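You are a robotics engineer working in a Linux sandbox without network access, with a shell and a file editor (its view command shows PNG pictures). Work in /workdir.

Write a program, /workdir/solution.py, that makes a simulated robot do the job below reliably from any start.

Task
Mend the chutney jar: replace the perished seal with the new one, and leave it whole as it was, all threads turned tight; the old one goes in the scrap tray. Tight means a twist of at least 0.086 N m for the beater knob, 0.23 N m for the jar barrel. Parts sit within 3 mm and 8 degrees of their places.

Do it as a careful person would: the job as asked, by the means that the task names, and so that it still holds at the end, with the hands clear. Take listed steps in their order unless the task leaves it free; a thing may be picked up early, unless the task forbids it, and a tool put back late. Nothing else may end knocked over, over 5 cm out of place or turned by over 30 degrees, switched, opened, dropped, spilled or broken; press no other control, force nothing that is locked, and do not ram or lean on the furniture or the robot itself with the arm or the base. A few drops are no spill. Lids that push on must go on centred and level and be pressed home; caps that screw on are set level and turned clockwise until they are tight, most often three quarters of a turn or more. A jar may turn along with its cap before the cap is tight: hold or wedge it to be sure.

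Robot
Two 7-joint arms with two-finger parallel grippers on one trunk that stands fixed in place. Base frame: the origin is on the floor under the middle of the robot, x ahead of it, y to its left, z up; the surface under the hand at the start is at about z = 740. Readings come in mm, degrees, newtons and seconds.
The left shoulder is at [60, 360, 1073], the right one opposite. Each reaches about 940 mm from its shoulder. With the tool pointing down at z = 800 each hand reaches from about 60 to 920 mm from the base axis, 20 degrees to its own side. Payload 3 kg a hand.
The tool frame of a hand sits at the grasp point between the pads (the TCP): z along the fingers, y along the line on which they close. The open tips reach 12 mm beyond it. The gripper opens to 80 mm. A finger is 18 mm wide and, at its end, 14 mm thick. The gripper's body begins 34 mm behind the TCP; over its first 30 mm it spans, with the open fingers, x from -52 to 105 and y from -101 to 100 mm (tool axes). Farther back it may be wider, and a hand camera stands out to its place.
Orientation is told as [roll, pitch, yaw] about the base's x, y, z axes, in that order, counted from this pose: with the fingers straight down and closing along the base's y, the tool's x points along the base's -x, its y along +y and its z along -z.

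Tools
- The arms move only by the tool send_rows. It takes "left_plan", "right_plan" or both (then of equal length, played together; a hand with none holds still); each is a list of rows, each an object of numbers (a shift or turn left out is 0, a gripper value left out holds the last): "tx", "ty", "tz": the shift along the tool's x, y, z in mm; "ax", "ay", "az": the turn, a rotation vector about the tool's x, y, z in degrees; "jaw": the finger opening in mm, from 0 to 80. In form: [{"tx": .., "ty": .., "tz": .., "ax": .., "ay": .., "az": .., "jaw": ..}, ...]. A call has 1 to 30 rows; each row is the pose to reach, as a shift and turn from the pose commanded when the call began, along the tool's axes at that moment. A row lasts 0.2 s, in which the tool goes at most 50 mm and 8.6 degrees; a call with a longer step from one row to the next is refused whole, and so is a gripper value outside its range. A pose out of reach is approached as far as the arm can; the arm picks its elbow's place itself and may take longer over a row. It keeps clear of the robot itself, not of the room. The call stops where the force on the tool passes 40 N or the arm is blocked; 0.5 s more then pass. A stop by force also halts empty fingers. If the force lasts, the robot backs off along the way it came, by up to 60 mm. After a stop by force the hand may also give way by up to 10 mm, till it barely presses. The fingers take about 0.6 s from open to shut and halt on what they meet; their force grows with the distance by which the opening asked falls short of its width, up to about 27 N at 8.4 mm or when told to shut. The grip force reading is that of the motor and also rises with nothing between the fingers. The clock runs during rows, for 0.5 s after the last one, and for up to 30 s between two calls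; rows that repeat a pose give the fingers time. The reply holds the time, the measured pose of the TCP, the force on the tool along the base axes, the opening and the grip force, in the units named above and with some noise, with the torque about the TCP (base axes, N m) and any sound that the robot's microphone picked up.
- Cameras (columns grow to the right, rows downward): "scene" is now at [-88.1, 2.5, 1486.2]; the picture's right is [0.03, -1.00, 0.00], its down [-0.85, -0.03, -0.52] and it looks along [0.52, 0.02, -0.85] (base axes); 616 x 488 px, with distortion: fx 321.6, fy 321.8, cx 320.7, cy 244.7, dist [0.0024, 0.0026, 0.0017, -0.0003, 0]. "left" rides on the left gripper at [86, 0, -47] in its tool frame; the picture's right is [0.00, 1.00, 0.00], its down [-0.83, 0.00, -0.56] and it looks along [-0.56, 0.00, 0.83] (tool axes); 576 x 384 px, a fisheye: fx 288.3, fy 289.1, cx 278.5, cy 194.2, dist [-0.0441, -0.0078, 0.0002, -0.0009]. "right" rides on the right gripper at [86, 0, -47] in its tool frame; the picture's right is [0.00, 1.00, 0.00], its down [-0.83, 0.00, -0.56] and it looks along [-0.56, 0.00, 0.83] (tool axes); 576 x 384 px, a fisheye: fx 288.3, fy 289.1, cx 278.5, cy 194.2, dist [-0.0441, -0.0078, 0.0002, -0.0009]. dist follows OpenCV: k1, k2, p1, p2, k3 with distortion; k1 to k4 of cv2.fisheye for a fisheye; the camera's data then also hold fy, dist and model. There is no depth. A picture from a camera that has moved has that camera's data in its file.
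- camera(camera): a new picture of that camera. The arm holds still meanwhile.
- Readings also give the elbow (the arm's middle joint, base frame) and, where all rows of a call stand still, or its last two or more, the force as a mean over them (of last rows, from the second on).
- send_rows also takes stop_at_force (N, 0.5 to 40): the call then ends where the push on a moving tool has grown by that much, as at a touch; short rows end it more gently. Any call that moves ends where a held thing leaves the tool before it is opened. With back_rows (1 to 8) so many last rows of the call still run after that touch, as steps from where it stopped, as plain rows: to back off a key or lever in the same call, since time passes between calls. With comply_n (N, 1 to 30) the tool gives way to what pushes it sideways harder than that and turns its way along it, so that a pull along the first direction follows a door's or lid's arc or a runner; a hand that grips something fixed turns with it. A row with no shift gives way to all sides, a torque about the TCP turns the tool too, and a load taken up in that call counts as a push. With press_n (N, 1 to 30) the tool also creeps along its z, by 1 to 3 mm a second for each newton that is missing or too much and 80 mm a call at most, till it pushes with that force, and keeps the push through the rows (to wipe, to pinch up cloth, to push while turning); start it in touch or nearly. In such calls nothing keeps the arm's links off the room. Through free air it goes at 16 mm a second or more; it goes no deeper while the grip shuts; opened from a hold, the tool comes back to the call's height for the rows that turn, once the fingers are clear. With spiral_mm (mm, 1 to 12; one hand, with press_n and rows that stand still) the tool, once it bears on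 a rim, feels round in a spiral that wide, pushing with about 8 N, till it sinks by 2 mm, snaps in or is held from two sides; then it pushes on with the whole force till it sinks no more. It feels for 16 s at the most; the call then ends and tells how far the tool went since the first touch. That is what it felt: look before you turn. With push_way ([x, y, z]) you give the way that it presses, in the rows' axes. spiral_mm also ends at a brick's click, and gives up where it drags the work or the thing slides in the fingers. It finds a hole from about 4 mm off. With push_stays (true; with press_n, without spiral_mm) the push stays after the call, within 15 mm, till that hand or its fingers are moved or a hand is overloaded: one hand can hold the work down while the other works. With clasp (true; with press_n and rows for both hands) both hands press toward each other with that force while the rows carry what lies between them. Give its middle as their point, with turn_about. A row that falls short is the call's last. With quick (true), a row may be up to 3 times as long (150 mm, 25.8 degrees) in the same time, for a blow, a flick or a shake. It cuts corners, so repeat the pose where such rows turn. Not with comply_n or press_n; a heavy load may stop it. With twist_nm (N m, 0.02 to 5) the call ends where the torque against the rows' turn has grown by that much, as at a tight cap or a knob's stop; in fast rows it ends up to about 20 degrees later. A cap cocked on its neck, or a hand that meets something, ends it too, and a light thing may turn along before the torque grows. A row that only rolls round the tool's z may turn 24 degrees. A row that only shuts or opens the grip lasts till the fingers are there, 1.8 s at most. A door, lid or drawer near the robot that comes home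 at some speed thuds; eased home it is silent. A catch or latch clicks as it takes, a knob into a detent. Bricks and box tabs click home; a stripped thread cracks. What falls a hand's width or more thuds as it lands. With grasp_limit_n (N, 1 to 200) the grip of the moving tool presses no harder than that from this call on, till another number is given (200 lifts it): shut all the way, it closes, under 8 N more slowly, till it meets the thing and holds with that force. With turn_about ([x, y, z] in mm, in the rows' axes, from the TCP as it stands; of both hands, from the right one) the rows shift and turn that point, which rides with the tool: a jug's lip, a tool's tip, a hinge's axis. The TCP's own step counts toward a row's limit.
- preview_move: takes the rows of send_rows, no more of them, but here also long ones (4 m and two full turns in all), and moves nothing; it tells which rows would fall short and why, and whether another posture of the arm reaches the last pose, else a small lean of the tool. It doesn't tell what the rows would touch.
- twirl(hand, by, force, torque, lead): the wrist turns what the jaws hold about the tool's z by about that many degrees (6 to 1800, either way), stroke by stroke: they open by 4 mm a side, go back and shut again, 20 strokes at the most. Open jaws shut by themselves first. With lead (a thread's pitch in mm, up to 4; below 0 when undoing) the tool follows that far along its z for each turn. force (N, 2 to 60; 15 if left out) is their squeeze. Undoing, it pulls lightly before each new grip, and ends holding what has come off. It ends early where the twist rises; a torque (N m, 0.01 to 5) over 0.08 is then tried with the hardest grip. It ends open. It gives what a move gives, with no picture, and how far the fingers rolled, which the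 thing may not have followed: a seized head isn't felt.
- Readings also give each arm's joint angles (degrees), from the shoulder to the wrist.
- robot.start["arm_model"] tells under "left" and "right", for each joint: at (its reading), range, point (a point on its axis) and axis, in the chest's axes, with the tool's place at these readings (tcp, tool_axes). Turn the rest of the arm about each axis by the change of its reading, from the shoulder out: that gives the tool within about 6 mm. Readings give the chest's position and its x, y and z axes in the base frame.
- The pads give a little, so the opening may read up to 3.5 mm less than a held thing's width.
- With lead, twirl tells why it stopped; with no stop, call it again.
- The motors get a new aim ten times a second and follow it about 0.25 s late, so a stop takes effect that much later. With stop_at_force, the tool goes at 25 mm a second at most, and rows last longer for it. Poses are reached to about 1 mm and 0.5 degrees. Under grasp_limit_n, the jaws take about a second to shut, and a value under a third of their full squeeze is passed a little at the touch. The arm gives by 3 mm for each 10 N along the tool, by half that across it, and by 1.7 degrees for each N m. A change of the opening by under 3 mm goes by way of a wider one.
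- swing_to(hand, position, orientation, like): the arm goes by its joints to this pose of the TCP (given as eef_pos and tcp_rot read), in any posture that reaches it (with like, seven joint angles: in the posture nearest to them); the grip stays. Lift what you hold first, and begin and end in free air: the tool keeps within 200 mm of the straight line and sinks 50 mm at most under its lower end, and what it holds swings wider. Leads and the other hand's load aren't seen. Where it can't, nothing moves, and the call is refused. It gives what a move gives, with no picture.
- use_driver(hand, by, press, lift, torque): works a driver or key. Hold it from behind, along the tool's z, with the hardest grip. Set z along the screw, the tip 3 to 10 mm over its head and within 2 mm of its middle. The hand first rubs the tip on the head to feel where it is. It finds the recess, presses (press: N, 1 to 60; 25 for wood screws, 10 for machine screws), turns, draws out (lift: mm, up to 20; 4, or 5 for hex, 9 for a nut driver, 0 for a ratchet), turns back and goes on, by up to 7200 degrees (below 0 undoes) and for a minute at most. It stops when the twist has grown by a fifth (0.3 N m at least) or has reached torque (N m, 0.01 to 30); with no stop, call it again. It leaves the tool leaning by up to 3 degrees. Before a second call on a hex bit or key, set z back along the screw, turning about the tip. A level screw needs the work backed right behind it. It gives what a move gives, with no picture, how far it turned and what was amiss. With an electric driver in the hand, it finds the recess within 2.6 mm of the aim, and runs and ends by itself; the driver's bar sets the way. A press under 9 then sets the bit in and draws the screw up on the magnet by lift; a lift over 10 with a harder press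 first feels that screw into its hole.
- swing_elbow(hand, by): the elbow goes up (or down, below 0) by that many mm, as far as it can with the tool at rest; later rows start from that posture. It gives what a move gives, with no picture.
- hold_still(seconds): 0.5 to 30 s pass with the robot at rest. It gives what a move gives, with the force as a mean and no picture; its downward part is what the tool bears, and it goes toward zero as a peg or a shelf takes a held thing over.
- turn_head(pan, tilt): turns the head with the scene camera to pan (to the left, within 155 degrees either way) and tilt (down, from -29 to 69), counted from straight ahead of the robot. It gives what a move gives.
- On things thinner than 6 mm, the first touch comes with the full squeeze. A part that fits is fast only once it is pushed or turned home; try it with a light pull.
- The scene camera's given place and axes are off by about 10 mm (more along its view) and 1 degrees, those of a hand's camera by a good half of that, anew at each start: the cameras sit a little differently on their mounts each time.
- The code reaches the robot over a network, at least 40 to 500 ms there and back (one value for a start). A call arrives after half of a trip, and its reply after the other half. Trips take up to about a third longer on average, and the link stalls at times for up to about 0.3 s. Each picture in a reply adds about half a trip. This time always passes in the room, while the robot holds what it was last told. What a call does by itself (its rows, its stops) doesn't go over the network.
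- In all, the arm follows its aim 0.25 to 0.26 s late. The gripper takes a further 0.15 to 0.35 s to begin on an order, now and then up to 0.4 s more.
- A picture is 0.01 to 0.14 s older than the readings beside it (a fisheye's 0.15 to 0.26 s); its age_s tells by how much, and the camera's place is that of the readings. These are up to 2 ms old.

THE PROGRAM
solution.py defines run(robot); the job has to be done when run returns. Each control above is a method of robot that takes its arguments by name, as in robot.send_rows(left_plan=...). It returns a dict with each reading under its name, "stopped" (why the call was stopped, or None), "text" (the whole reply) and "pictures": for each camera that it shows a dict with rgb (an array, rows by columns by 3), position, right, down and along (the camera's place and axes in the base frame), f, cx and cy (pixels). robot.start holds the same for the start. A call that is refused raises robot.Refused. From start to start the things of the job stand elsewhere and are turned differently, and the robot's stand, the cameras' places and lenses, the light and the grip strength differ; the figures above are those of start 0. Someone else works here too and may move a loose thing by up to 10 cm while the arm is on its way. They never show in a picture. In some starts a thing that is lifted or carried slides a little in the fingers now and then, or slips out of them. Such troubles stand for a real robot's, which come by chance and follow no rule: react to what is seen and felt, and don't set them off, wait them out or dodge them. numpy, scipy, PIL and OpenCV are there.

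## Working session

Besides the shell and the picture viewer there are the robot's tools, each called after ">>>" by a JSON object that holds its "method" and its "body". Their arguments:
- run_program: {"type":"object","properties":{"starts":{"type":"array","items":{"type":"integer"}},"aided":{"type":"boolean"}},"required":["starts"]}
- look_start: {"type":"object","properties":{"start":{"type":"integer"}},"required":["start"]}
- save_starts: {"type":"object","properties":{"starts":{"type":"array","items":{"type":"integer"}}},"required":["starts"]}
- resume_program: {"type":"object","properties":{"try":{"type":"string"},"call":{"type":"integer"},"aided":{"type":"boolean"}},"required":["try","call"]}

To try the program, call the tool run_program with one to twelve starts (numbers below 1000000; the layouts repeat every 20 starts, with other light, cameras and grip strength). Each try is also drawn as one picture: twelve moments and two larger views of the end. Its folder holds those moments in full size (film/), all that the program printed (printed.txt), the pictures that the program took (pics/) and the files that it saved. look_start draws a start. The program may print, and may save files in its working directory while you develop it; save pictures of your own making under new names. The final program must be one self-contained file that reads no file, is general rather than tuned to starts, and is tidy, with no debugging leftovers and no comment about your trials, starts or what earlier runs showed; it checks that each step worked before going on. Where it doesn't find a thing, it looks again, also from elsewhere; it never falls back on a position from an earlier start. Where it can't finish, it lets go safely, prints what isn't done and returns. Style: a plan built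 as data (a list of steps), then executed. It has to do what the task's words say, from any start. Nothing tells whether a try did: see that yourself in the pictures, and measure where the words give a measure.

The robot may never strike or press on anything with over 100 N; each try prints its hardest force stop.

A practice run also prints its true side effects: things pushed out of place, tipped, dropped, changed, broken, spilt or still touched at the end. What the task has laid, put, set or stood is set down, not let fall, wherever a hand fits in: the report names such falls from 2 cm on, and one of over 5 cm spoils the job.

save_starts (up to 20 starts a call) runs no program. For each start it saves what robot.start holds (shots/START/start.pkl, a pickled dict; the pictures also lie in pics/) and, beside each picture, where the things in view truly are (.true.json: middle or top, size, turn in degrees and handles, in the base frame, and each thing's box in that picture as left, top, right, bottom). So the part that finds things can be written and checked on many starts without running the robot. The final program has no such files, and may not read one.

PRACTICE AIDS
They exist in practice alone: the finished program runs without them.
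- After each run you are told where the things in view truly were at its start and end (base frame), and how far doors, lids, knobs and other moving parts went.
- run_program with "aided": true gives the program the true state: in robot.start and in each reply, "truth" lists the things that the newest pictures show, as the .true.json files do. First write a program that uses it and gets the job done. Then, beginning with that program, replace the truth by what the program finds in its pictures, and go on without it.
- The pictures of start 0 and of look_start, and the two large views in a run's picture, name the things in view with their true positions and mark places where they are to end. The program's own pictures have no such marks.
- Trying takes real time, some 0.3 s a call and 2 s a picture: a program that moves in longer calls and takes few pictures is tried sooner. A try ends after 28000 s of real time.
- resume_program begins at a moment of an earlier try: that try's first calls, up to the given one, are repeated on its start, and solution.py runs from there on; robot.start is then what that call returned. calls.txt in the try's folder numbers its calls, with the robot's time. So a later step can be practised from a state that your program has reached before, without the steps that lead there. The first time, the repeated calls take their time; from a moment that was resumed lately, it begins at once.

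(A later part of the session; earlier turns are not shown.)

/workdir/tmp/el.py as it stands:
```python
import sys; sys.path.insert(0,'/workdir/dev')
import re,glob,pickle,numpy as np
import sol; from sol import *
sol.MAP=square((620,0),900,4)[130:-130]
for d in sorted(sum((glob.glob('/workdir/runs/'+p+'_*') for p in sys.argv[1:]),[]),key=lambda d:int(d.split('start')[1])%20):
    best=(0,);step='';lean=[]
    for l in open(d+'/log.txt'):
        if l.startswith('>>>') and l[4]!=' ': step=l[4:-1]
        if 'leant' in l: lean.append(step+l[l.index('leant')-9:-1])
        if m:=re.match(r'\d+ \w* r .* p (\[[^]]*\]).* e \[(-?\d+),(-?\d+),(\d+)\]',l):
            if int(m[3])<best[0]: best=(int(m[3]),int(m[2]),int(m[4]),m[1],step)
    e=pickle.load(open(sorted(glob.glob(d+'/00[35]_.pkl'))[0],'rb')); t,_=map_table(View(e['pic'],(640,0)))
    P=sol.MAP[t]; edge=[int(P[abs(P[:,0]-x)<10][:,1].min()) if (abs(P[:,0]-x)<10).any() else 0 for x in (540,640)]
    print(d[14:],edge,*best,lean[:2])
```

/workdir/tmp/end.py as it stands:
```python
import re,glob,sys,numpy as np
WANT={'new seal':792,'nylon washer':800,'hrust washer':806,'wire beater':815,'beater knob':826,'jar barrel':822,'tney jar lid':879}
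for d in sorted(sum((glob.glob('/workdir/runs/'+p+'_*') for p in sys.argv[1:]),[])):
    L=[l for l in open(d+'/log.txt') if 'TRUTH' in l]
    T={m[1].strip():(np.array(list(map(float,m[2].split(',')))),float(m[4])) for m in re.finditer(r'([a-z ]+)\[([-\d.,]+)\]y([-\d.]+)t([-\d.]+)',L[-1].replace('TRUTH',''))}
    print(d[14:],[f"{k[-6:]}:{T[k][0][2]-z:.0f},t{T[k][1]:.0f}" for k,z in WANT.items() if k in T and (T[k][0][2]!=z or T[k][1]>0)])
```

```bash
cd /workdir && sed -n 801,1200p dev/sol.py; cat solution.py; cat dev/launch.py; cat dev/log.py
```

```text
        self.table, self.leaflet = (ndimage.shift(mask, shift / MAP_STEP, order=0) for mask in (self.table, self.leaflet))
        self.loose[NEW] = at_height(self.board, SPARE_SEAT)

    def pull_off(self, part):
        """Pull the lid off while the other hand holds the barrel from the side."""
        if part in self.loose:
            return
        arm, helper = self.arms
        self.find_jar(self.use(arm))
        way = self.jar - helper.shoulder
        bearing = -helper.side * min(abs(np.degrees(np.arctan2(way[1], way[0]))) + 32, 70 if helper is self.left else 85)
        hold = np.r_[self.jar, 811, 0, 82, bearing + 180]
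        back = np.r_[-tool_axes(hold)[:, 2], 0, 0, 0]
        arm.move(yaw=bearing + 180 * helper.side, jaw=opening(part))
        helper.jaw(80)
        helper.swing(hold + 100 * back + (0, 0, 70, 0, 0, 0), SIDEWAYS)
        for distance, step in ((80, 30), (10, 5)):
            helper.move(hold + distance * back, (hold + distance * back)[2], step=step, stop_at_force=8)
        require(abs(helper.jaw(0) - BARREL.width) < 4, "the fingers missed the barrel")
        require(self.grasp_on_jar(arm, part), "the fingers missed the lid")
        arm.move(z=arm.aim[2] + 12, step=2)
        require(abs(arm.width - part.width) < 2 and arm.borne() < 2, "the lid did not come off")
        self.raise_off_jar(arm, part)
        arm.move(z=self.level(arm) + 5, step=10)
        helper.jaw(80)
        helper.withdraw()
        self.park(arm)

    def unscrew(self, part):
        """Undo a thread until only the part's own weight hangs on the hand, and park the part."""
        if part in self.loose:
            return
        arm, thread = self.use(self.arms[0]), part.thread
        self.find_jar(arm)
        first = arm.mid_yaw - STROKE / 2
        require(self.grasp_on_jar(arm, part, first), f"the fingers missed the {part.name}")
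        for _ in range(2 * thread.strokes):
            height = min(self.on_jar[part] + thread.lead * STROKE / 360, part.rest + 1)
            arm.move(yaw=first + 8)
            arm.move(z=height + part.grip, yaw=first + STROKE)
            self.on_jar[part] = height
            if height > part.rest + 0.5:
                arm.move(z=height + part.grip + 4, step=2)
                if arm.borne() < (2.3 if part is BARREL else 1):
                    self.raise_off_jar(arm, part)
                    return self.park(arm)
                arm.move(z=height + part.grip, step=2)
            self.regrip(arm, part, first)
        raise Trouble(f"the {part.name} does not come off its thread")

    def lift_off(self, part):
        """Draw a part off the spindle and park it."""
        if part not in self.loose:
            arm = self.take_hold(part)
            self.raise_off_jar(arm, part)
            self.park(arm)

    def scrap(self, part):
        """Lay the perished seal in the scrap tray and see that it lies there."""
        if part in self.on_jar:
            arm = self.take_hold(part)
            self.raise_off_jar(arm, part)
            if not arm.reaches(self.tray):
                self.park(arm, self.arms)
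        if part in self.loose:
            arm = self.fetch(part, self.tray, self.arms)
        self.find_tray(arm)
        self.set_down(arm, self.tray)
        self.find_part(arm, part)

    def slide_on(self, part):
        """Put a part on the spindle; it is felt to lie at its height."""
        if part not in self.on_jar:
            self.release(self.bring(part), part)

    def screw_on(self, part):
        """Run a part down its thread, tighten it and feel that its top is at its height."""
        arm, thread = self.take_hold(part), part.thread
        first, advance = arm.mid_yaw + STROKE / 2, thread.lead * STROKE / 360
        for _ in range(2 * thread.strokes):
            self.regrip(arm, part, first)
            gentle = self.on_jar[part] - 2 * advance < part.seat
            arm.go(z=arm.aim[2] - advance - 0.3, yaw=first - STROKE, turn=12 if gentle else 24, twist_nm=thread.snug)
            self.on_jar[part] = max(part.seat, self.on_jar[part] - advance * (first - arm.aim[5]) / STROKE)
            if arm.reply["stopped"] and self.tighten(arm, thread) > thread.enough:
                self.release(arm, part)
                self.on_jar[part] = self.top_of(arm, part) - part.height
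                if abs(self.on_jar[part] - part.seat) < 2:
                    self.on_jar[part] = part.seat
                    return
                break
        else:
            self.release(arm, part)
        self.unscrew(part)
        raise Trouble(f"the {part.name} did not get tight on its seat")

    def press_on(self, part):
        """Press the lid home and see that it sits level at its height."""
        arm = self.take_hold(part)
        arm.touch(part.seat + part.grip - 9, force=18)
        self.release(arm, part)
        arm.move(self.jar, 935, hold=3)
        place, score = arm.look().refine(LID_SHAPE, at_height(self.jar, part.seat), 3)
        require(score > 0.6 and abs(place[2] - part.seat) < 1.2 and apart(place, self.jar) < 2.5, "the lid is not home")

    def clear_off(self):
        for arm in self.arms:
            arm.withdraw()

    # ---- troubles

    def recover(self):
        """Empty the hands, and park what they held or lost."""
        for arm in self.arms:
            if arm.holds:
                arm.move(z=max(arm.aim[2], self.level(arm)), step=8)
            else:
                arm.jaw(80 if arm.sideways or arm.width > 60 else max(arm.width, 44))
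        for arm in self.arms:
            if arm.sideways:
                arm.withdraw()
        for arm in self.arms:
            if arm.holds:
                self.park(arm)
            if arm.lost:
                self.retrieve(arm, arm.lost)
                arm.lost = None
        if self.jar is not None:
            self.share_work(REACH + 10)

    def retrieve(self, arm, part):
        """Pick up and park a part that slipped out of a hand; over the jar it may have fallen into its place."""
        fell_from = self.loose.setdefault(part, at_height(arm.pose, TABLE))
        if apart(fell_from, self.jar) < 10:
            for height in [SPINDLE_STEP] * (part.seat < SPINDLE_STEP and not part.thread) + [part.rest]:
                if self.grasp(arm, part, at_height(self.jar, height), self.beater_yaw if part is BEATER else None):
                    del self.loose[part]
                    self.raise_off_jar(arm, part)
                    return self.park(arm)
                self.release(arm, part)
        self.park(self.fetch(part, fell_from, [arm]))

    def give_up(self):
        """Set down whatever is still held, and take the hands away."""
        for arm in self.arms:
            if arm.holds:
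                arm.touch(TABLE + arm.holds.grip - 6, step=3)
            arm.jaw(80)
        self.clear_off()


PLAN = [
    (Job.survey,),
    (Job.calibrate,),
    (Job.pull_off, LID),
    (Job.unscrew, BARREL),
    (Job.unscrew, KNOB),
    (Job.lift_off, BEATER),
    (Job.lift_off, BRASS),
    (Job.lift_off, NYLON),
    (Job.scrap, OLD),
    (Job.slide_on, NEW),
    (Job.slide_on, NYLON),
    (Job.slide_on, BRASS),
    (Job.slide_on, BEATER),
    (Job.screw_on, KNOB),
    (Job.screw_on, BARREL),
    (Job.press_on, LID),
    (Job.clear_off,),
]
ATTEMPTS = 7


def describe(step):
    return " ".join([step[0].__name__.replace("_", " "), *(f"the {part.name}" for part in step[1:])])


def perform(job, action, *arguments):
    """Run a step, after a setback anew and with empty hands; tells whether it worked."""
    for job.setbacks in range(ATTEMPTS):
        try:
            if job.setbacks and action is not Job.give_up:
                job.recover()
            action(job, *arguments)
            return True
        except (Trouble, job.robot.Refused) as trouble:
            print(f"  {trouble}")
    return False


def run(robot):
    job = Job(robot)
    for index, step in enumerate(PLAN):
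        print(describe(step))
        if not perform(job, *step):
            perform(job, Job.give_up)
            print("Not done:", ", ".join(map(describe, PLAN[index:])))
            return
    print("The jar is mended.")
import sys
sys.path.insert(0,'/workdir/dev')
from launch import run
import sys,time,traceback,os,functools
sys.path.insert(0,'/workdir/dev')
import numpy as np
import sol
from log import Log
np.set_printoptions(precision=2,suppress=True)
EXTRA=os.path.exists('/workdir/dev/EXTRA')
def hook(robot):
    sol.print=lambda *a:(robot.say('>>>',*a),robot.tr(),brief.append(' '.join(map(str,a))))
    J=sol.Job; init=J.__init__
    def __init__(s,r): init(s,r); robot.job=s
    J.__init__=__init__
    def wrap(cls,name,after):
        f=getattr(cls,name)
        @functools.wraps(f)
        def g(s,*a,**k):
            if name=='find': robot.tag=a[1].split()[-1] if 'washer' not in a[1] and 'seal' not in a[1] else a[1].split()[0]; robot.tag+='_held' if a[0].holds else ''
            r=f(s,*a,**k); after(s,a,r); return r
        setattr(cls,name,g)
    def found(s,a,r):
        robot.say('   FOUND',a[1],r[0]); arm=a[0]
        if EXTRA and not arm.holds and a[1]!='scrap tray' and (a[1]!='jar' or len(s.on_jar) in (7,6,5,1)):
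            y,z=arm.aim[5],arm.aim[2]; m=arm.mid_yaw
            for yy in (m+90,m-90):
                arm.go(z=max(z,840),yaw=yy); arm.go(z=z,hold=3); robot.tag='opp_'+a[1].split()[0]+str(len(s.on_jar)); arm.look()
            arm.go(z=max(z,840),yaw=y); arm.go(z=z)
    wrap(J,'find',found)
    tg=J.tighten
    def tighten(arm,thread):
        r=tg(arm,thread); robot.say('   TWIST',r); brief.append(f'  tw{r:.2f}'); return r
    J.tighten=staticmethod(tighten)
    wrap(J,'top_of',lambda s,a,r:robot.say('   TOP',a[1].name,r-a[1].seat-a[1].height))
    wrap(J,'offer',lambda s,a,r:robot.say('   OFFERED',a[1].name,a[0].aim[:2]-s.jar))
    wrap(J,'free_spot',lambda s,a,r:robot.say('   SPOT',a[0].name,r))
    wrap(J,'calibrate',lambda s,a,r:robot.say('   CAL',[(x.hand,x.mount) for x in s.arms],s.jar,s.tray,s.board))
    se=sol.View.search
    def search(v,shape,guess,span,*a):
        r=se(v,shape,guess,span,*a)
        if v.mount.any(): robot.say('   search',span,r[0],round(float(r[1]),2))
        return r
    sol.View.search=search
    fm=sol.fit_mount
    def fit_mount(*a): r=fm(*a); robot.say('   fit',*r); return r
    sol.fit_mount=fit_mount
brief=[]
def run(robot,main=None):
    t0=time.time(); robot=Log(robot); hook(robot)
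    if os.path.exists('/workdir/dev/opts.py'): exec(open('/workdir/dev/opts.py').read(),dict(globals(),robot=robot))
    try: (main or sol.run)(robot)
    except Exception: print(traceback.format_exc()[-900:]); robot.say(traceback.format_exc())
    out=[]
    for i,b in enumerate(brief):
        if b.startswith(' ') or i==len(brief)-1: out.append(b.strip()[:70])
    print('|'.join(out)[-600:],'; real min',round((time.time()-t0)/60))
import pickle,time,sys,re,inspect
import numpy as np
class Log:
    """robot wrapper: writes every call to log.txt, pickles the pictures"""
    def __init__(s,robot,keep=True):
        s.r=robot; s.start=robot.start; s.Refused=robot.Refused; s.truth={}; s.n=0; s.tag=''; s.note(s.start); s.mounts={}; s.last=None; s.f=open('log.txt','w',buffering=1); s.keep=keep; s.job=None
    def say(s,*a): print(*a,file=s.f)
    def note(s,rep):
        for x in rep.get('truth') or []: s.truth[x['name']]=x
    def __getattr__(s,name):
        def call(**k):
            try: rep=getattr(s.r,name)(**k)
            except s.Refused as e: s.say('REFUSED',name,e); raise
            s.n+=1; s.note(rep); s.rep=rep
            if name=='camera':
                m=s.mounts.get(k['camera'])
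                if s.job is not None and k['camera']!='scene': m=getattr(s.job,k['camera']).mount
                if s.keep: pickle.dump(dict(pic=rep['pictures'][k['camera']],truth=rep.get('truth'),all=dict(s.truth),rep=s.last,cam=k['camera'],mount=m),open(f'{s.n:03d}_{s.tag.replace(" ","_")}.pkl','wb'))
                s.say(s.n,'camera',k['camera'],s.tag); return rep
            if 't' in rep:
                s.last={a:b for a,b in rep.items() if a not in('pictures',)}
                h=k.get('hand') or ('left' if 'left_plan' in k else 'right'); g=lambda a:rep.get(h+'_'+a)
                o={a[:5]:b for a,b in k.items() if 'plan' not in a and a not in('hand','like','orientation','position','quick')}
                st=rep.get('stopped') and re.sub(r'stopped in |\(\w+ hand\): |the force on the tool changed.*|; the commanded.*','',rep['stopped'])
                line=' '.join(map(str,[s.n,name[:5].replace('send_',''),h[0],o or '','t',rep['t'],'p',g('eef_pos'),'r',g('tcp_rot'),'F',g('ft_force'),'Tz',g('wrist_torque')[2],'w',g('gripper_width'),g('gripper_force'),'e',[round(x) for x in g('elbow')],*(['heard='+str(rep['heard'])] if rep.get('heard') else []),*(['STOP',st] if st else []),'j',[round(x) for x in g('joint angles')],*re.findall(r'the (\w+ \w+ leant.*)',rep['text']),*(['REACH'] if 'out of reach' in rep['text'] else [])]))
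                s.say(line.replace(', ',',').replace("'",''))
            return rep
        return call
    def tr(s,*names): s.say('      TRUTH',*[f"{n[-12:]}{t['centre']}y{t['yaw']}t{t['tilt']}".replace('.0','').replace(', ',',') for n,t in s.truth.items() if 'centre' in t and (not names or any(x in n for x in names))])
```

>>> {"method": "run_program", "body": {"starts": [33,21,47,57,32,50,42,24], "aided": true}}

```text
start 33: the program ran to its end; ended at 950 s after 498 calls; force stops 0; side effects: none; picture: runs/024_start33/film.png
truly, at the start (base frame, mm): jar holder middle [412.0, 97.0, 754.0], turned -132.0 degrees; jar foot middle [408.0, 100.0, 790.0], turned -132.0 degrees; new seal middle [522.0, 406.0, 760.0], turned -103.0 degrees; jar barrel middle [412.0, 97.0, 822.0], turned -132.0 degrees; chutney jar lid middle [412.0, 97.0, 879.0], turned -132.0 degrees; scrap top [566.0, -132.0, 744.0], turned -92.0 degrees; scrap tray middle [566.0, -132.0, 751.0], turned -92.0 degrees; spares board middle [522.0, 406.0, 751.0], turned -103.0 degrees; chutney jar leaflet middle [794.0, 310.0, 873.0], turned -95.0 degrees
truly, at the end (base frame, mm): jar holder middle [412.0, 97.0, 754.0], turned -132.0 degrees; jar foot middle [408.0, 100.0, 790.0], turned -134.0 degrees; new seal middle [411.0, 97.0, 792.0], turned -104.0 degrees; thrust washer middle [412.0, 97.0, 806.0], turned -132.0 degrees; wire beater middle [412.0, 97.0, 815.0], turned -132.0 degrees; beater knob middle [412.0, 97.0, 826.0], turned -62.0 degrees; jar barrel middle [412.0, 97.0, 822.0], turned -153.0 degrees; chutney jar lid middle [412.0, 97.0, 879.0], turned 116.0 degrees; perished seal middle [565.0, -131.0, 748.0], turned -131.0 degrees; scrap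 top [566.0, -131.0, 744.0], turned -92.0 degrees; spares board middle [522.0, 405.0, 751.0], turned -103.0 degrees; scrap tray middle [566.0, -131.0, 751.0], turned -92.0 degrees
tw0.15|tw0.38|The jar is mended. ; real min 20

start 21: the program ran to its end; ended at 960 s after 549 calls; force stops 0; side effects: none; picture: runs/024_start21/film.png
truly, at the start (base frame, mm): jar holder middle [600.0, 134.0, 754.0], turned -50.0 degrees; jar foot middle [596.0, 131.0, 790.0], turned -50.0 degrees; new seal middle [540.0, 417.0, 760.0], turned -92.0 degrees; jar barrel middle [600.0, 134.0, 822.0], turned -50.0 degrees; chutney jar lid middle [600.0, 134.0, 879.0], turned -50.0 degrees; scrap top [579.0, -172.0, 744.0], turned -126.0 degrees; scrap tray middle [579.0, -172.0, 751.0], turned -126.0 degrees; spares board middle [540.0, 417.0, 751.0], turned -92.0 degrees
truly, at the end (base frame, mm): jar holder middle [600.0, 135.0, 754.0], turned -50.0 degrees; jar foot middle [596.0, 132.0, 790.0], turned -51.0 degrees; new seal middle [600.0, 135.0, 792.0], turned -92.0 degrees; nylon washer middle [600.0, 134.0, 800.0], turned -55.0 degrees; thrust washer middle [600.0, 135.0, 806.0], turned -55.0 degrees; wire beater middle [600.0, 134.0, 815.0], turned 34.0 degrees; beater knob middle [600.0, 135.0, 826.0], turned 19.0 degrees; jar barrel middle [600.0, 135.0, 822.0], turned -61.0 degrees; chutney jar lid middle [600.0, 135.0, 879.0], turned -175.0 degrees; perished seal middle [577.0, -170.0, 748.0], turned -53.0 degrees; scrap top [579.0, -172.0, 744.0], turned -126.0 degrees; spares board middle [540.0, 416.0, 751.0], turned -92.0 degrees; scrap tray middle [579.0, -172.0, 751.0], turned -126.0 degrees
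the beater slipped out of the right hand|tw0.14|tw0.40|The jar is mended. ; real min 21

start 47: the program ran to its end; ended at 792 s after 489 calls; force stops 0; side effects: none; picture: runs/024_start47/film.png
truly, at the start (base frame, mm): jar holder middle [701.0, 121.0, 754.0], turned -123.0 degrees; jar foot middle [697.0, 123.0, 790.0], turned -123.0 degrees; new seal middle [716.0, 377.0, 760.0], turned -82.0 degrees; jar barrel middle [701.0, 121.0, 822.0], turned -123.0 degrees; chutney jar lid middle [701.0, 121.0, 879.0], turned -123.0 degrees; scrap top [677.0, -135.0, 744.0], turned -71.0 degrees; scrap tray middle [677.0, -135.0, 751.0], turned -71.0 degrees; spares board middle [716.0, 377.0, 751.0], turned -82.0 degrees
truly, at the end (base frame, mm): jar holder middle [701.0, 121.0, 754.0], turned -123.0 degrees; jar foot middle [696.0, 123.0, 790.0], turned -124.0 degrees; jar barrel middle [700.0, 120.0, 822.0], turned 38.0 degrees; chutney jar lid middle [700.0, 120.0, 879.0], turned -10.0 degrees; perished seal middle [675.0, -135.0, 748.0], turned -126.0 degrees; scrap top [677.0, -135.0, 744.0], turned -71.0 degrees
tw0.16|tw0.38|The jar is mended. ; real min 17

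start 57: the program ran to its end; ended at 842 s after 503 calls; force stops 0; side effects: none; picture: runs/024_start57/film.png
truly, at the start (base frame, mm): jar holder middle [694.0, 79.0, 754.0], turned -127.0 degrees; jar foot middle [690.0, 82.0, 790.0], turned -127.0 degrees; new seal middle [682.0, 358.0, 760.0], turned -91.0 degrees; jar barrel middle [694.0, 79.0, 822.0], turned -127.0 degrees; chutney jar lid middle [694.0, 79.0, 879.0], turned -127.0 degrees; scrap top [691.0, -195.0, 744.0], turned -109.0 degrees; scrap tray middle [691.0, -195.0, 751.0], turned -109.0 degrees; spares board middle [682.0, 358.0, 751.0], turned -91.0 degrees
truly, at the end (base frame, mm): jar holder middle [694.0, 79.0, 754.0], turned -127.0 degrees; jar foot middle [690.0, 82.0, 790.0], turned -129.0 degrees; jar barrel middle [694.0, 79.0, 822.0], turned 41.0 degrees; chutney jar lid middle [694.0, 79.0, 879.0], turned -13.0 degrees; perished seal middle [690.0, -196.0, 748.0], turned -130.0 degrees; scrap top [691.0, -195.0, 744.0], turned -109.0 degrees
tw0.14|tw0.38|The jar is mended. ; real min 18

start 32: the program ran to its end; ended at 919 s after 548 calls; force stops 0; side effects: none; picture: runs/024_start32/film.png
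truly, at the start (base frame, mm): jar holder middle [621.0, 117.0, 754.0], turned -79.0 degrees; jar foot middle [616.0, 116.0, 790.0], turned -79.0 degrees; new seal middle [669.0, 302.0, 760.0], turned -76.0 degrees; jar barrel middle [621.0, 117.0, 822.0], turned -79.0 degrees; chutney jar lid middle [621.0, 117.0, 879.0], turned -79.0 degrees; scrap top [629.0, -68.0, 744.0], turned -163.0 degrees; scrap tray middle [629.0, -68.0, 751.0], turned -163.0 degrees; spares board middle [669.0, 302.0, 751.0], turned -76.0 degrees
truly, at the end (base frame, mm): jar holder middle [621.0, 117.0, 754.0], turned -79.0 degrees; jar foot middle [617.0, 117.0, 790.0], turned -80.0 degrees; new seal middle [622.0, 118.0, 792.0], turned -77.0 degrees; nylon washer middle [622.0, 118.0, 800.0], turned -84.0 degrees; thrust washer middle [622.0, 118.0, 806.0], turned -84.0 degrees; wire beater middle [622.0, 118.0, 815.0], turned -87.0 degrees; beater knob middle [622.0, 118.0, 826.0], turned 8.0 degrees; jar barrel middle [622.0, 118.0, 822.0], turned -86.0 degrees; chutney jar lid middle [622.0, 118.0, 879.0], turned 156.0 degrees; perished seal middle [629.0, -67.0, 748.0], turned -90.0 degrees; scrap top [629.0, -68.0, 744.0], turned -163.0 degrees
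the perished seal slipped out of the right hand|tw0.22|tw0.38|The jar is mended. ; real min 19

start 50: the program ran to its end; ended at 798 s after 480 calls; force stops 0; side effects: none; picture: runs/024_start50/film.png
truly, at the start (base frame, mm): jar holder middle [612.0, 9.0, 754.0], turned -116.0 degrees; jar foot middle [608.0, 11.0, 790.0], turned -116.0 degrees; new seal middle [634.0, 332.0, 760.0], turned -87.0 degrees; jar barrel middle [612.0, 9.0, 822.0], turned -116.0 degrees; chutney jar lid middle [612.0, 9.0, 879.0], turned -116.0 degrees; scrap top [697.0, -212.0, 744.0], turned -111.0 degrees; scrap tray middle [697.0, -212.0, 751.0], turned -111.0 degrees; spares board middle [634.0, 332.0, 751.0], turned -87.0 degrees
truly, at the end (base frame, mm): jar holder middle [611.0, 9.0, 754.0], turned -116.0 degrees; jar foot middle [607.0, 11.0, 790.0], turned -118.0 degrees; new seal middle [611.0, 8.0, 792.0], turned -90.0 degrees; nylon washer middle [611.0, 8.0, 800.0], turned -119.0 degrees; thrust washer middle [611.0, 8.0, 806.0], turned -119.0 degrees; wire beater middle [611.0, 8.0, 815.0], turned -119.0 degrees; beater knob middle [612.0, 9.0, 826.0], turned -11.0 degrees; jar barrel middle [612.0, 9.0, 822.0], turned -115.0 degrees; chutney jar lid middle [612.0, 9.0, 879.0], turned 129.0 degrees; perished seal middle [693.0, -217.0, 748.0], turned -115.0 degrees; scrap top [697.0, -214.0, 744.0], turned -111.0 degrees; scrap tray middle [697.0, -214.0, 751.0], turned -111.0 degrees
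tw0.15|tw0.39|The jar is mended. ; real min 18

start 42: the program ran to its end; ended at 990 s after 585 calls; force stops 0; side effects: none; picture: runs/024_start42/film.png
truly, at the start (base frame, mm): jar holder middle [762.0, -70.0, 754.0], turned -35.0 degrees; jar foot middle [759.0, -74.0, 790.0], turned -35.0 degrees; new seal middle [726.0, 235.0, 760.0], turned -87.0 degrees; jar barrel middle [762.0, -70.0, 822.0], turned -35.0 degrees; chutney jar lid middle [762.0, -70.0, 879.0], turned -35.0 degrees; scrap top [719.0, -287.0, 744.0], turned -85.0 degrees; scrap tray middle [719.0, -287.0, 751.0], turned -85.0 degrees; spares board middle [726.0, 235.0, 751.0], turned -87.0 degrees
truly, at the end (base frame, mm): jar holder middle [762.0, -70.0, 754.0], turned -35.0 degrees; jar foot middle [759.0, -74.0, 790.0], turned -36.0 degrees; new seal middle [762.0, -71.0, 792.0], turned -93.0 degrees; thrust washer middle [762.0, -71.0, 806.0], turned -23.0 degrees; wire beater middle [762.0, -71.0, 815.0], turned 135.0 degrees; jar barrel middle [762.0, -71.0, 822.0], turned -19.0 degrees; chutney jar lid middle [762.0, -71.0, 879.0], turned -151.0 degrees; perished seal middle [713.0, -293.0, 748.0], turned -39.0 degrees; scrap top [719.0, -288.0, 744.0], turned -85.0 degrees
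the beater slipped out of the right hand|tw0.18|tw0.39|The jar is mended. ; real min 20

start 24: the program ran to its end; ended at 818 s after 508 calls; force stops 0; side effects: none; picture: runs/024_start24/film.png
truly, at the start (base frame, mm): jar holder middle [726.0, -49.0, 754.0], turned -56.0 degrees; jar foot middle [722.0, -51.0, 790.0], turned -56.0 degrees; new seal middle [711.0, 297.0, 760.0], turned -91.0 degrees; jar barrel middle [726.0, -49.0, 822.0], turned -56.0 degrees; chutney jar lid middle [726.0, -49.0, 879.0], turned -56.0 degrees; scrap top [721.0, -269.0, 744.0], turned -118.0 degrees; spares board middle [711.0, 297.0, 751.0], turned -91.0 degrees; chutney jar leaflet middle [972.0, 204.0, 873.0], turned -79.0 degrees; scrap tray middle [721.0, -269.0, 751.0], turned -118.0 degrees
truly, at the end (base frame, mm): jar holder middle [726.0, -49.0, 754.0], turned -56.0 degrees; jar foot middle [722.0, -51.0, 790.0], turned -58.0 degrees; new seal middle [726.0, -49.0, 792.0], turned -92.0 degrees; jar barrel middle [726.0, -49.0, 822.0], turned -46.0 degrees; chutney jar lid middle [726.0, -49.0, 879.0], turned -172.0 degrees; perished seal middle [719.0, -274.0, 748.0], turned -25.0 degrees; scrap top [721.0, -269.0, 744.0], turned -118.0 degrees
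tw0.14|tw0.40|The jar is mended. ; real min 18
```

```bash
cd /workdir && python3 tmp/el.py 024; python3 tmp/end.py 024; cat lg; for s in 21 32 42; do echo == $s; grep -n "slipped" runs/024_start$s/log.txt; done
```

```text
024_start21 [-536, -536] -361 -50 1379 [419.8,-330.5,1080.0] clear off []
024_start42 [-708, -708] -369 240 1346 [562.9,-356.9,822.3] unscrew the barrel []
024_start24 [-624, -620] -374 250 1336 [571.9,-341.8,815.2] screw on the barrel []
024_start47 [-556, -556] -366 342 1231 [665.2,28.9,894.9] pull off the lid []
024_start50 [-592, -592] -374 -49 1380 [419.8,-330.3,1080.4] survey []
024_start32 [-656, -652] -364 -49 1384 [419.6,-330.0,1080.0] slide on the new seal []
024_start33 [-556, -556] -363 -50 1380 [420.0,-330.5,1080.0] survey []
024_start57 [-608, -608] -388 331 1252 [654.8,-12.7,895.6] pull off the lid []
024_start21 []
024_start24 []
024_start32 []
024_start33 []
024_start42 []
024_start47 []
024_start50 []
024_start57 []
#!/bin/bash
# lg run start range
sed -n $3p /workdir/runs/$1_start$2/log.txt | grep -v TRUTH | sed 's/ t [0-9.]* p / /; s/ e \[[-0-9,]*\]//; s/ j \[[-0-9,]*\]//; s/ Tz -\?0.0[0-9]*//' | cut -c1-${4:-140}
== 21
217:>>>   the beater slipped out of the right hand
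== 32
272:>>>   the perished seal slipped out of the right hand
== 42
447:>>>   the beater slipped out of the right hand
```

```bash
cd /workdir && ./lg 024 21 205,262 150; grep -n TRUTH runs/024_start21/log.txt | sed -n 6,9p | cut -c1-700
```

```text
   FOUND jar [600.21 134.99 778.4 ]
180  r  [601.2,134.7,863.3] r [0.1,0.0,-0.2] F [1.0,0.5,-0.7] w 53.6 0.0
181  r  [601.2,134.4,863.9] r [0.1,0.0,-8.0] F [0.1,-0.4,-1.4] w 53.6 0.1
182  r {stop_: 5} [599.4,134.7,825.5] r [0.1,0.0,-8.0] F [0.7,0.1,0.0] w 53.6 0.1
183  r {stop_: 5} [600.7,134.0,821.3] r [0.1,0.0,-8.0] F [-1.3,0.2,0.7] w 53.6 0.1
184  r  [600.3,135.0,821.7] r [0.1,0.0,-8.0] F [0.3,0.0,0.3] w 53.6 0.1
185  r  [600.3,135.0,821.6] r [0.1,0.0,-8.0] F [0.3,-0.9,0.4] w 20.9 41.0
186  r {stop_: 8} [600.5,135.2,843.7] r [0.1,0.0,-8.0] F [-0.4,0.0,-0.6] w 20.9 41.0
   SPOT beater [448. 224. 740.]
187  r  [598.8,133.9,859.5] r [0.1,0.1,-8.0] F [0.1,-0.1,-0.3] w 20.9 40.8
188  r  [448.0,223.4,861.9] r [0.0,0.2,-0.2] F [0.9,-0.5,-1.0] w 20.9 41.2
189  r {stop_: 5} [447.2,225.9,764.6] r [0.1,0.2,-0.2] F [1.3,0.4,-0.1] w 0.0 31.5 STOP row 20 the held thing left the tool
>>>   the beater slipped out of the right hand
190  r  [447.1,225.8,764.5] r [0.0,0.2,-0.2] F [-0.4,-0.5,0.3] w 44.3 0.1
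191  l  [380.0,559.9,1080.2] r [-0.1,0.0,-0.1] F [0.7,-0.4,1.4] w 80.0 0.0
192  r  [446.2,226.2,807.1] r [0.1,0.2,-0.2] F [-0.3,0.3,0.5] w 44.3 0.1
193 camera right beater
   search 8 [452.51 227.77 740.  ] 0.29
   search 110 [462.74 241.84 740.  ] 0.88
194  r  [446.9,225.1,859.3] r [0.0,0.2,-0.2] F [-0.3,-0.3,-0.2] w 44.3 0.0
195  r  [462.2,242.0,859.0] r [0.0,0.3,-0.1] F [-0.1,0.4,-0.4] w 44.3 0.1
196  r  [462.9,244.5,806.6] r [0.0,0.2,-0.2] F [0.3,-0.3,-0.1] w 44.3 0.1
197 camera right beater
   search 8 [462.87 241.9  740.  ] 0.87
   FOUND beater [462.87 241.9  740.  ]
198  r  [462.9,244.5,806.8] r [0.0,0.2,-0.2] F [-0.9,-0.5,-0.1] w 54.2 0.1
199  r  [462.9,244.5,806.8] r [0.0,0.2,-0.7] F [-0.5,-0.2,0.2] w 54.2 0.1
200  r {stop_: 5} [461.1,241.8,757.2] r [0.0,0.2,-0.6] F [0.0,-0.5,-1.0] w 54.2 0.1
201  r {stop_: 5} [462.7,241.2,753.3] r [0.0,0.2,-0.7] F [0.4,0.6,1.2] w 54.2 0.1
202  r  [462.3,242.3,753.5] r [0.1,-0.3,-1.1] F [-0.1,-0.3,0.0] w 54.2 0.1
203  r  [463.8,241.2,753.2] r [0.0,0.2,-1.2] F [0.7,0.7,0.0] w 54.2 0.0
204  r  [462.5,242.5,752.4] r [0.0,0.2,-1.2] F [-0.7,-0.2,0.0] w 54.2 0.0
205  r  [462.6,242.4,752.5] r [0.0,-0.1,-1.1] F [-1.3,-0.8,1.3] w 21.3 40.8
206  r {stop_: 8} [461.7,242.3,764.6] r [0.1,-0.2,-1.2] F [-0.2,0.0,0.2] w 21.3 40.3
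   SPOT beater [432. 136. 740.]
207  r  [462.1,241.6,857.5] r [0.0,-0.1,-1.2] F [0.4,-0.3,-1.6] w 21.3 40.3
208  r  [431.8,136.3,860.0] r [0.0,-0.1,0.0] F [-0.4,-0.1,0.0] w 21.3 40.7
209  r {stop_: 5} [431.0,138.1,763.2] r [-0.1,-0.2,0.0] F [0.2,-0.2,-0.8] w 21.0 40.7
210  r {stop_: 2.5} [432.2,136.2,752.4] r [-0.1,-0.1,0.0] F [-0.1,0.6,0.4] w 21.0 40.6 STOP row 15 
211  r  [432.2,136.3,752.4] r [-0.1,-0.1,0.0] F [-0.6,-0.7,0.0] w 53.8 0.0
212  r  [432.4,137.2,783.4] r [-0.1,-0.1,0.0] F [0.2,0.1,-1.0] w 53.8 0.0
>>> lift off the thrust washer
213  r  [429.9,137.2,859.6] r [-0.1,-0.1,0.0] F [-0.6,-0.5,-0.1] w 53.8 0.1
214  r  [599.3,135.1,858.6] r [-0.1,0.1,0.0] F [0.1,-0.7,0.6] w 53.8 0.2
215  r  [598.3,135.1,865.1] r [-0.1,-0.1,0.0] F [-0.2,-0.4,0.1] w 53.8 0.0
216 camera right jar
   search 8 [600.14 135.15 778.4 ] 0.65
   FOUND jar [600.14 135.15 778.4 ]
217  r  [598.3,135.1,864.9] r [-0.1,-0.1,0.0] F [-0.1,0.5,-0.1] w 37.9 0.0
218  r {stop_: 5} [600.5,135.4,820.0] r [-0.1,-0.1,0.0] F [0.2,0.2,0.4] w 37.9 0.2
219  r {stop_: 5} [600.6,135.9,815.7] r [-0.1,-0.1,0.0] F [-0.5,-1.3,-0.2] w 37.9 0.0
220  r  [599.4,135.8,815.6] r [-0.1,-0.1,0.0] F [-0.6,0.8,-1.0] w 37.9 0.1
221  r  [599.8,134.8,816.7] r [-0.1,-0.1,0.0] F [0.1,-0.3,-0.3] w 37.9 0.1
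222  r  [599.8,134.7,816.6] r [-0.1,-0.1,0.0] F [0.3,0.7,-0.6] w 21.9 40.7
223  r {stop_: 8} [598.9,134.8,844.5] r [-0.1,-0.1,-0.1] F [0.2,1.3,0.4] w 21.9 41.1
   SPOT thrust washer [544. -44. 740.]
199:      TRUTH jar holder[600,134,754]y-50t0 jar foot[596,132,790]y-50t0 new seal[540,417,760]y-92t0 jar barrel[745,-200,784]y121t0 tney jar lid[472,5,759]y-175t0 scrap tray[579,-172,751]y-126t0 spares board[540,417,751]y-92t0  jar leaflet[830,354,873]y-92t0 wire beater[600,134,815]y-50t0 beater knob[621,-44,749]y60t0 nylon washer[600,134,800]y-50t0 hrust washer[600,134,806]y-50t0 erished seal[600,134,792]y-50t0
218:      TRUTH jar holder[600,134,754]y-50t0 jar foot[597,132,790]y-50t0 new seal[540,417,760]y-92t0 jar barrel[745,-200,784]y121t0 tney jar lid[472,5,759]y-175t0 scrap tray[579,-172,751]y-126t0 spares board[540,417,751]y-92t0  jar leaflet[830,354,873]y-92t0 wire beater[463,242,746]y41t0 beater knob[621,-44,749]y60t0 nylon washer[600,134,800]y-50t0 hrust washer[600,134,806]y-50t0 erished seal[600,134,792]y-50t0
248:      TRUTH jar holder[600,134,754]y-50t0 jar foot[597,132,790]y-50t0 new seal[540,417,760]y-92t0 jar barrel[745,-200,784]y121t0 tney jar lid[472,5,759]y-175t0 scrap tray[579,-172,751]y-126t0 spares board[540,417,751]y-92t0  jar leaflet[830,354,873]y-92t0 wire beater[432,136,746]y45t0 beater knob[621,-44,749]y60t0 nylon washer[600,134,800]y-50t0 hrust washer[600,134,806]y-50t0 erished seal[600,134,792]y-50t0
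270:      TRUTH jar holder[600,134,754]y-50t0 jar foot[597,132,790]y-50t0 new seal[540,417,760]y-92t0 jar barrel[745,-200,784]y121t0 tney jar lid[472,5,759]y-175t0 scrap tray[579,-172,751]y-126t0 spares board[540,417,751]y-92t0  jar leaflet[830,354,873]y-92t0 wire beater[432,136,746]y45t0 beater knob[621,-44,749]y60t0 nylon washer[600,135,800]y-50t0 hrust washer[545,-43,743]y-54t0 erished seal[600,135,792]y-50t0
```

```bash
cd /workdir && ./lg 024 32 262,312 150; echo; ./lg 024 42 436,490 150
```

```text
224  r  [621.3,119.2,861.0] r [-0.1,0.1,0.0] F [0.2,-0.4,-0.2] w 41.7 0.0
225  r  [622.1,119.6,866.3] r [0.1,0.0,0.1] F [-0.3,0.2,-0.8] w 41.7 0.1
226 camera right jar
   search 8 [622.3  118.25 778.4 ] 0.7
   FOUND jar [622.3  118.25 778.4 ]
227  r  [622.1,119.6,866.3] r [0.1,0.0,0.1] F [0.0,-0.4,-0.4] w 33.5 0.1
228  r {stop_: 5} [621.7,119.7,805.8] r [0.0,0.0,0.2] F [-0.6,-0.2,0.0] w 33.5 0.0
229  r {stop_: 5} [622.7,118.0,800.9] r [0.1,0.0,0.1] F [0.9,-0.1,0.3] w 33.5 0.2
230  r  [622.6,118.1,800.9] r [0.1,0.0,0.1] F [-0.2,-0.4,0.8] w 19.1 26.4
231  r {stop_: 8} [622.0,117.6,845.4] r [0.1,0.0,0.1] F [-0.1,0.1,-1.4] w 5.6 26.2
>>>   the perished seal slipped out of the right hand
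232  r  [622.0,117.6,845.3] r [0.1,0.0,0.1] F [0.3,0.3,-0.5] w 43.6 0.0
233  l  [380.0,559.7,1080.0] r [0.0,-0.1,0.0] F [-1.0,-0.6,-0.1] w 80.0 0.1
234  r  [622.0,117.6,845.2] r [0.1,0.0,0.1] F [-0.4,-0.2,0.2] w 33.8 0.2
235  r {stop_: 5} [621.6,118.6,834.8] r [0.0,0.0,0.2] F [0.1,0.5,0.2] w 33.8 0.1
236  r {stop_: 5} [622.5,118.1,829.6] r [0.1,0.0,0.1] F [-0.4,0.6,0.4] w 33.8 0.0
237  r  [622.5,118.1,829.4] r [0.1,0.1,0.1] F [-0.2,0.9,-0.2] w 5.1 26.2
238  r  [622.4,118.2,829.4] r [0.1,0.1,0.1] F [0.4,-0.1,0.1] w 33.9 0.1
239  r  [622.7,117.4,860.2] r [0.1,0.0,0.1] F [0.6,-0.4,-0.1] w 33.9 0.0
240  r {stop_: 5} [622.4,117.7,806.5] r [0.0,0.1,0.1] F [-1.0,1.1,-0.3] w 33.9 0.1
241  r {stop_: 5} [621.6,117.8,802.3] r [0.1,0.1,0.1] F [0.1,0.1,0.1] w 33.9 0.2
242  r  [622.1,118.0,801.1] r [0.1,0.1,0.1] F [0.9,0.1,-0.2] w 33.9 0.0
243  r  [622.2,117.9,801.2] r [0.1,0.1,0.1] F [0.0,0.1,-0.5] w 18.4 25.8
244  r {stop_: 8} [622.7,118.5,844.2] r [0.1,0.1,0.1] F [0.2,-0.2,-0.3] w 18.4 26.0
   SPOT perished seal [716.  28. 740.]
245  r  [622.8,118.2,859.8] r [0.0,0.1,0.1] F [0.0,0.4,0.7] w 18.4 25.9
246  r  [716.6,27.3,860.5] r [-0.1,-0.1,119.2] F [0.2,-0.6,-0.3] w 18.4 25.8
247  r {stop_: 5} [716.4,28.4,765.4] r [-0.1,-0.1,119.7] F [-0.2,0.3,0.3] w 18.4 25.9
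248  r {stop_: 2.5} [716.8,27.8,752.4] r [-0.1,-0.1,119.7] F [0.4,-0.5,0.8] w 18.4 26.3 STOP row 15 
249  r  [716.9,27.7,752.4] r [-0.1,-0.1,119.7] F [0.0,-0.3,0.0] w 33.3 0.1
250  r  [716.5,28.2,777.8] r [-0.1,-0.1,119.7] F [-0.5,0.2,-0.9] w 33.3 0.1
251  r  [716.7,29.1,803.9] r [-0.1,-0.1,119.7] F [0.2,-0.1,0.6] w 33.3 0.0
252 camera right perished
   search 8 [717.85  26.83 740.  ] 0.77
   FOUND perished seal [717.85  26.83 740.  ]
253  r {stop_: 5} [718.3,27.0,757.3] r [-0.1,-0.1,119.7] F [-0.7,-0.6,-0.6] w 33.3 0.0
254  r {stop_: 5} [717.5,26.1,753.3] r [0.0,-0.1,119.7] F [0.1,0.6,-0.3] w 33.3 0.0
255  r  [717.7,27.2,752.6] r [-0.1,-0.1,120.2] F [-1.0,-0.1,0.6] w 33.3 0.1
256  r  [717.7,27.2,752.6] r [-0.1,-0.1,120.2] F [0.5,0.4,0.0] w 18.7 26.3
257  r {stop_: 8} [717.9,28.4,765.4] r [-0.1,-0.1,120.2] F [0.3,0.2,-0.4] w 18.7 26.1
258  r  [720.5,26.8,862.0] r [0.0,-0.1,120.2] F [0.2,-0.2,0.0] w 18.7 26.1
259  r  [717.4,26.9,859.9] r [-0.2,-0.1,0.7] F [-0.5,0.0,0.0] w 18.7 26.1
260  r  [633.6,-72.2,859.7] r [0.0,-0.1,0.2] F [0.9,-0.3,-0.1] w 18.7 26.5
261  r  [633.4,-72.0,874.7] r [0.0,-0.1,0.2] F [0.8,-0.4,-0.5] w 18.7 25.9
262 camera right tray_held
263  r  [628.5,-68.5,875.3] r [0.0,-0.1,0.2] F [0.0,-0.3,-0.2] w 18.7 25.8
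264 camera right tray_held
   FOUND scrap tray [627.93 -67.44 744.  ]
265  r {stop_: 5} [628.9,-67.3,768.3] r [0.0,-0.1,0.2] F [0.5,0.2,-0.3] w 18.7 26.9
266  r {stop_: 2.5} [629.3,-66.6,756.1] r [0.0,-0.1,0.2] F [-0.3,0.8,0.9] w 18.7 25.8 STOP row 14 

363 camera right beater
   search 8 [599.54  82.24 740.  ] 0.84
   FOUND beater [599.54  82.24 740.  ]
364  r  [600.3,85.1,808.9] r [0.0,0.0,0.1] F [0.1,-0.8,0.5] w 54.2 0.0
365  r  [600.1,83.7,808.9] r [0.0,0.0,2.0] F [-0.2,-0.1,-0.2] w 54.2 0.0
366  r {stop_: 5} [599.8,81.8,758.4] r [0.0,0.1,2.0] F [-0.6,-0.3,0.2] w 54.2 0.0
367  r {stop_: 5} [599.7,81.8,753.7] r [0.0,0.0,2.0] F [-0.4,-0.5,0.5] w 54.2 0.0
368  r  [599.7,81.9,753.7] r [0.0,0.0,2.0] F [-0.6,-0.5,0.1] w 21.3 26.6
369  r {stop_: 8} [600.7,81.8,766.0] r [0.0,0.0,2.0] F [-0.3,0.5,-1.0] w 21.3 26.9
370  r  [599.4,80.0,861.2] r [-0.1,0.1,2.0] F [0.2,-0.7,-0.1] w 21.7 0.0
371  r  [615.7,64.7,861.3] r [-0.1,-0.1,2.5] F [1.0,0.4,-0.3] w 0.4 21.1 heard=thud STOP row 3 the held thing left the tool
>>>   the beater slipped out of the right hand
372  r  [615.6,64.1,860.8] r [0.0,0.0,2.6] F [-0.7,1.3,-0.4] w 44.0 0.1
373  l  [379.8,560.1,1079.9] r [0.1,0.2,-0.2] F [-0.2,-0.2,0.3] w 43.5 0.0
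374  r  [614.6,64.2,807.4] r [0.0,0.0,2.6] F [-0.3,-0.1,-0.4] w 44.0 0.1
375 camera right beater
   search 8 [617.8   59.68 740.  ] 0.09
   search 110 [557.38  35.29 740.  ] 0.77
376  r  [615.6,62.4,860.3] r [0.0,0.0,2.6] F [0.1,0.3,-0.8] w 44.0 0.0
377  r  [557.2,35.0,858.2] r [0.1,-0.2,0.2] F [-0.1,0.1,-0.3] w 44.0 0.1
378  r  [555.8,36.5,806.0] r [0.1,-0.1,-0.2] F [-0.7,-0.2,1.3] w 44.0 0.0
379 camera right beater
   search 8 [557.45  34.99 740.  ] 0.83
   FOUND beater [557.45  34.99 740.  ]
380  r  [557.0,35.9,858.3] r [0.1,-0.1,-0.2] F [0.0,-0.3,-0.6] w 44.0 0.0
381  r  [556.6,35.2,857.7] r [0.3,0.0,102.1] F [0.7,-0.1,-0.1] w 44.0 0.0
382  r  [556.5,35.2,857.6] r [0.3,0.0,101.9] F [-0.5,0.4,0.3] w 53.7 0.1
383  r  [556.5,35.2,857.6] r [0.3,0.0,101.9] F [0.1,-0.1,-0.3] w 53.7 0.1
384  r {stop_: 5} [556.4,34.6,756.6] r [0.3,0.0,101.9] F [0.1,0.4,0.7] w 53.7 0.0
385  r {stop_: 5} [556.5,34.8,753.1] r [0.3,0.0,101.9] F [-0.4,0.1,-0.3] w 53.7 0.0
386  r  [557.5,34.5,753.2] r [-0.2,0.1,101.9] F [-0.1,0.8,0.1] w 53.7 0.1
387  r  [557.5,34.5,753.1] r [-0.2,0.1,101.9] F [0.7,-0.5,-0.1] w 53.7 0.0
388  r  [556.6,35.3,752.6] r [0.3,0.0,102.4] F [0.2,-0.3,0.3] w 53.7 0.0
389  r  [556.8,35.2,752.8] r [0.3,0.0,102.4] F [0.0,1.2,-0.3] w 21.5 26.9
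390  r {stop_: 8} [557.6,35.4,764.2] r [0.3,0.0,102.4] F [-0.1,-0.2,-0.7] w 21.5 27.3
   SPOT beater [600.  84. 740.]
391  r  [557.4,35.9,858.3] r [0.3,0.0,102.4] F [0.2,0.0,-0.7] w 21.5 27.4
392  r  [557.9,35.9,860.2] r [-0.1,0.1,0.7] F [0.7,-0.5,-0.4] w 21.4 27.0
393  r  [598.2,82.3,859.5] r [-0.1,0.1,0.3] F [-0.1,0.2,0.2] w 21.4 26.3
394  r {stop_: 5} [600.3,84.8,764.2] r [-0.1,0.0,0.2] F [-0.5,-1.1,0.6] w 21.4 26.8
395  r {stop_: 2.5} [599.4,84.0,752.9] r [-0.1,0.1,0.2] F [-0.7,-0.1,0.0] w 21.4 27.1 STOP row 13 
396  r  [599.3,84.0,752.9] r [-0.1,0.1,0.2] F [0.5,0.0,-0.6] w 54.1 0.0
397  r  [598.5,85.3,781.9] r [-0.1,0.0,0.3] F [0.6,0.2,0.9] w 54.1 0.1
398  r  [598.4,85.4,807.1] r [-0.1,0.1,0.2] F [-0.7,0.2,0.2] w 54.1 0.0
399 camera right beater
   search 8 [598.96  83.49 740.  ] 0.84
   FOUND beater [598.96  83.49 740.  ]
400  r  [598.3,83.7,807.7] r [-0.1,0.1,2.0] F [0.0,-0.1,-0.1] w 54.1 0.0
401  r {stop_: 5} [598.5,83.6,756.9] r [-0.1,0.1,2.0] F [-0.2,0.8,-0.1] w 54.1 0.2
402  r {stop_: 5} [598.2,83.9,752.5] r [-0.1,0.1,2.0] F [0.0,0.4,0.4] w 54.1 0.0
403  r  [599.2,83.0,752.6] r [-0.1,0.1,2.0] F [0.2,-0.5,0.3] w 54.1 0.0
404  r  [599.0,84.3,752.5] r [0.2,0.1,2.0] F [0.3,0.2,0.6] w 54.1 0.1
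405  r  [599.1,83.2,752.6] r [0.4,0.1,1.9] F [0.1,0.2,-0.3] w 54.1 0.0
406  r  [599.1,83.5,752.6] r [0.0,0.1,1.9] F [0.6,0.2,-0.1] w 21.2 27.4
```

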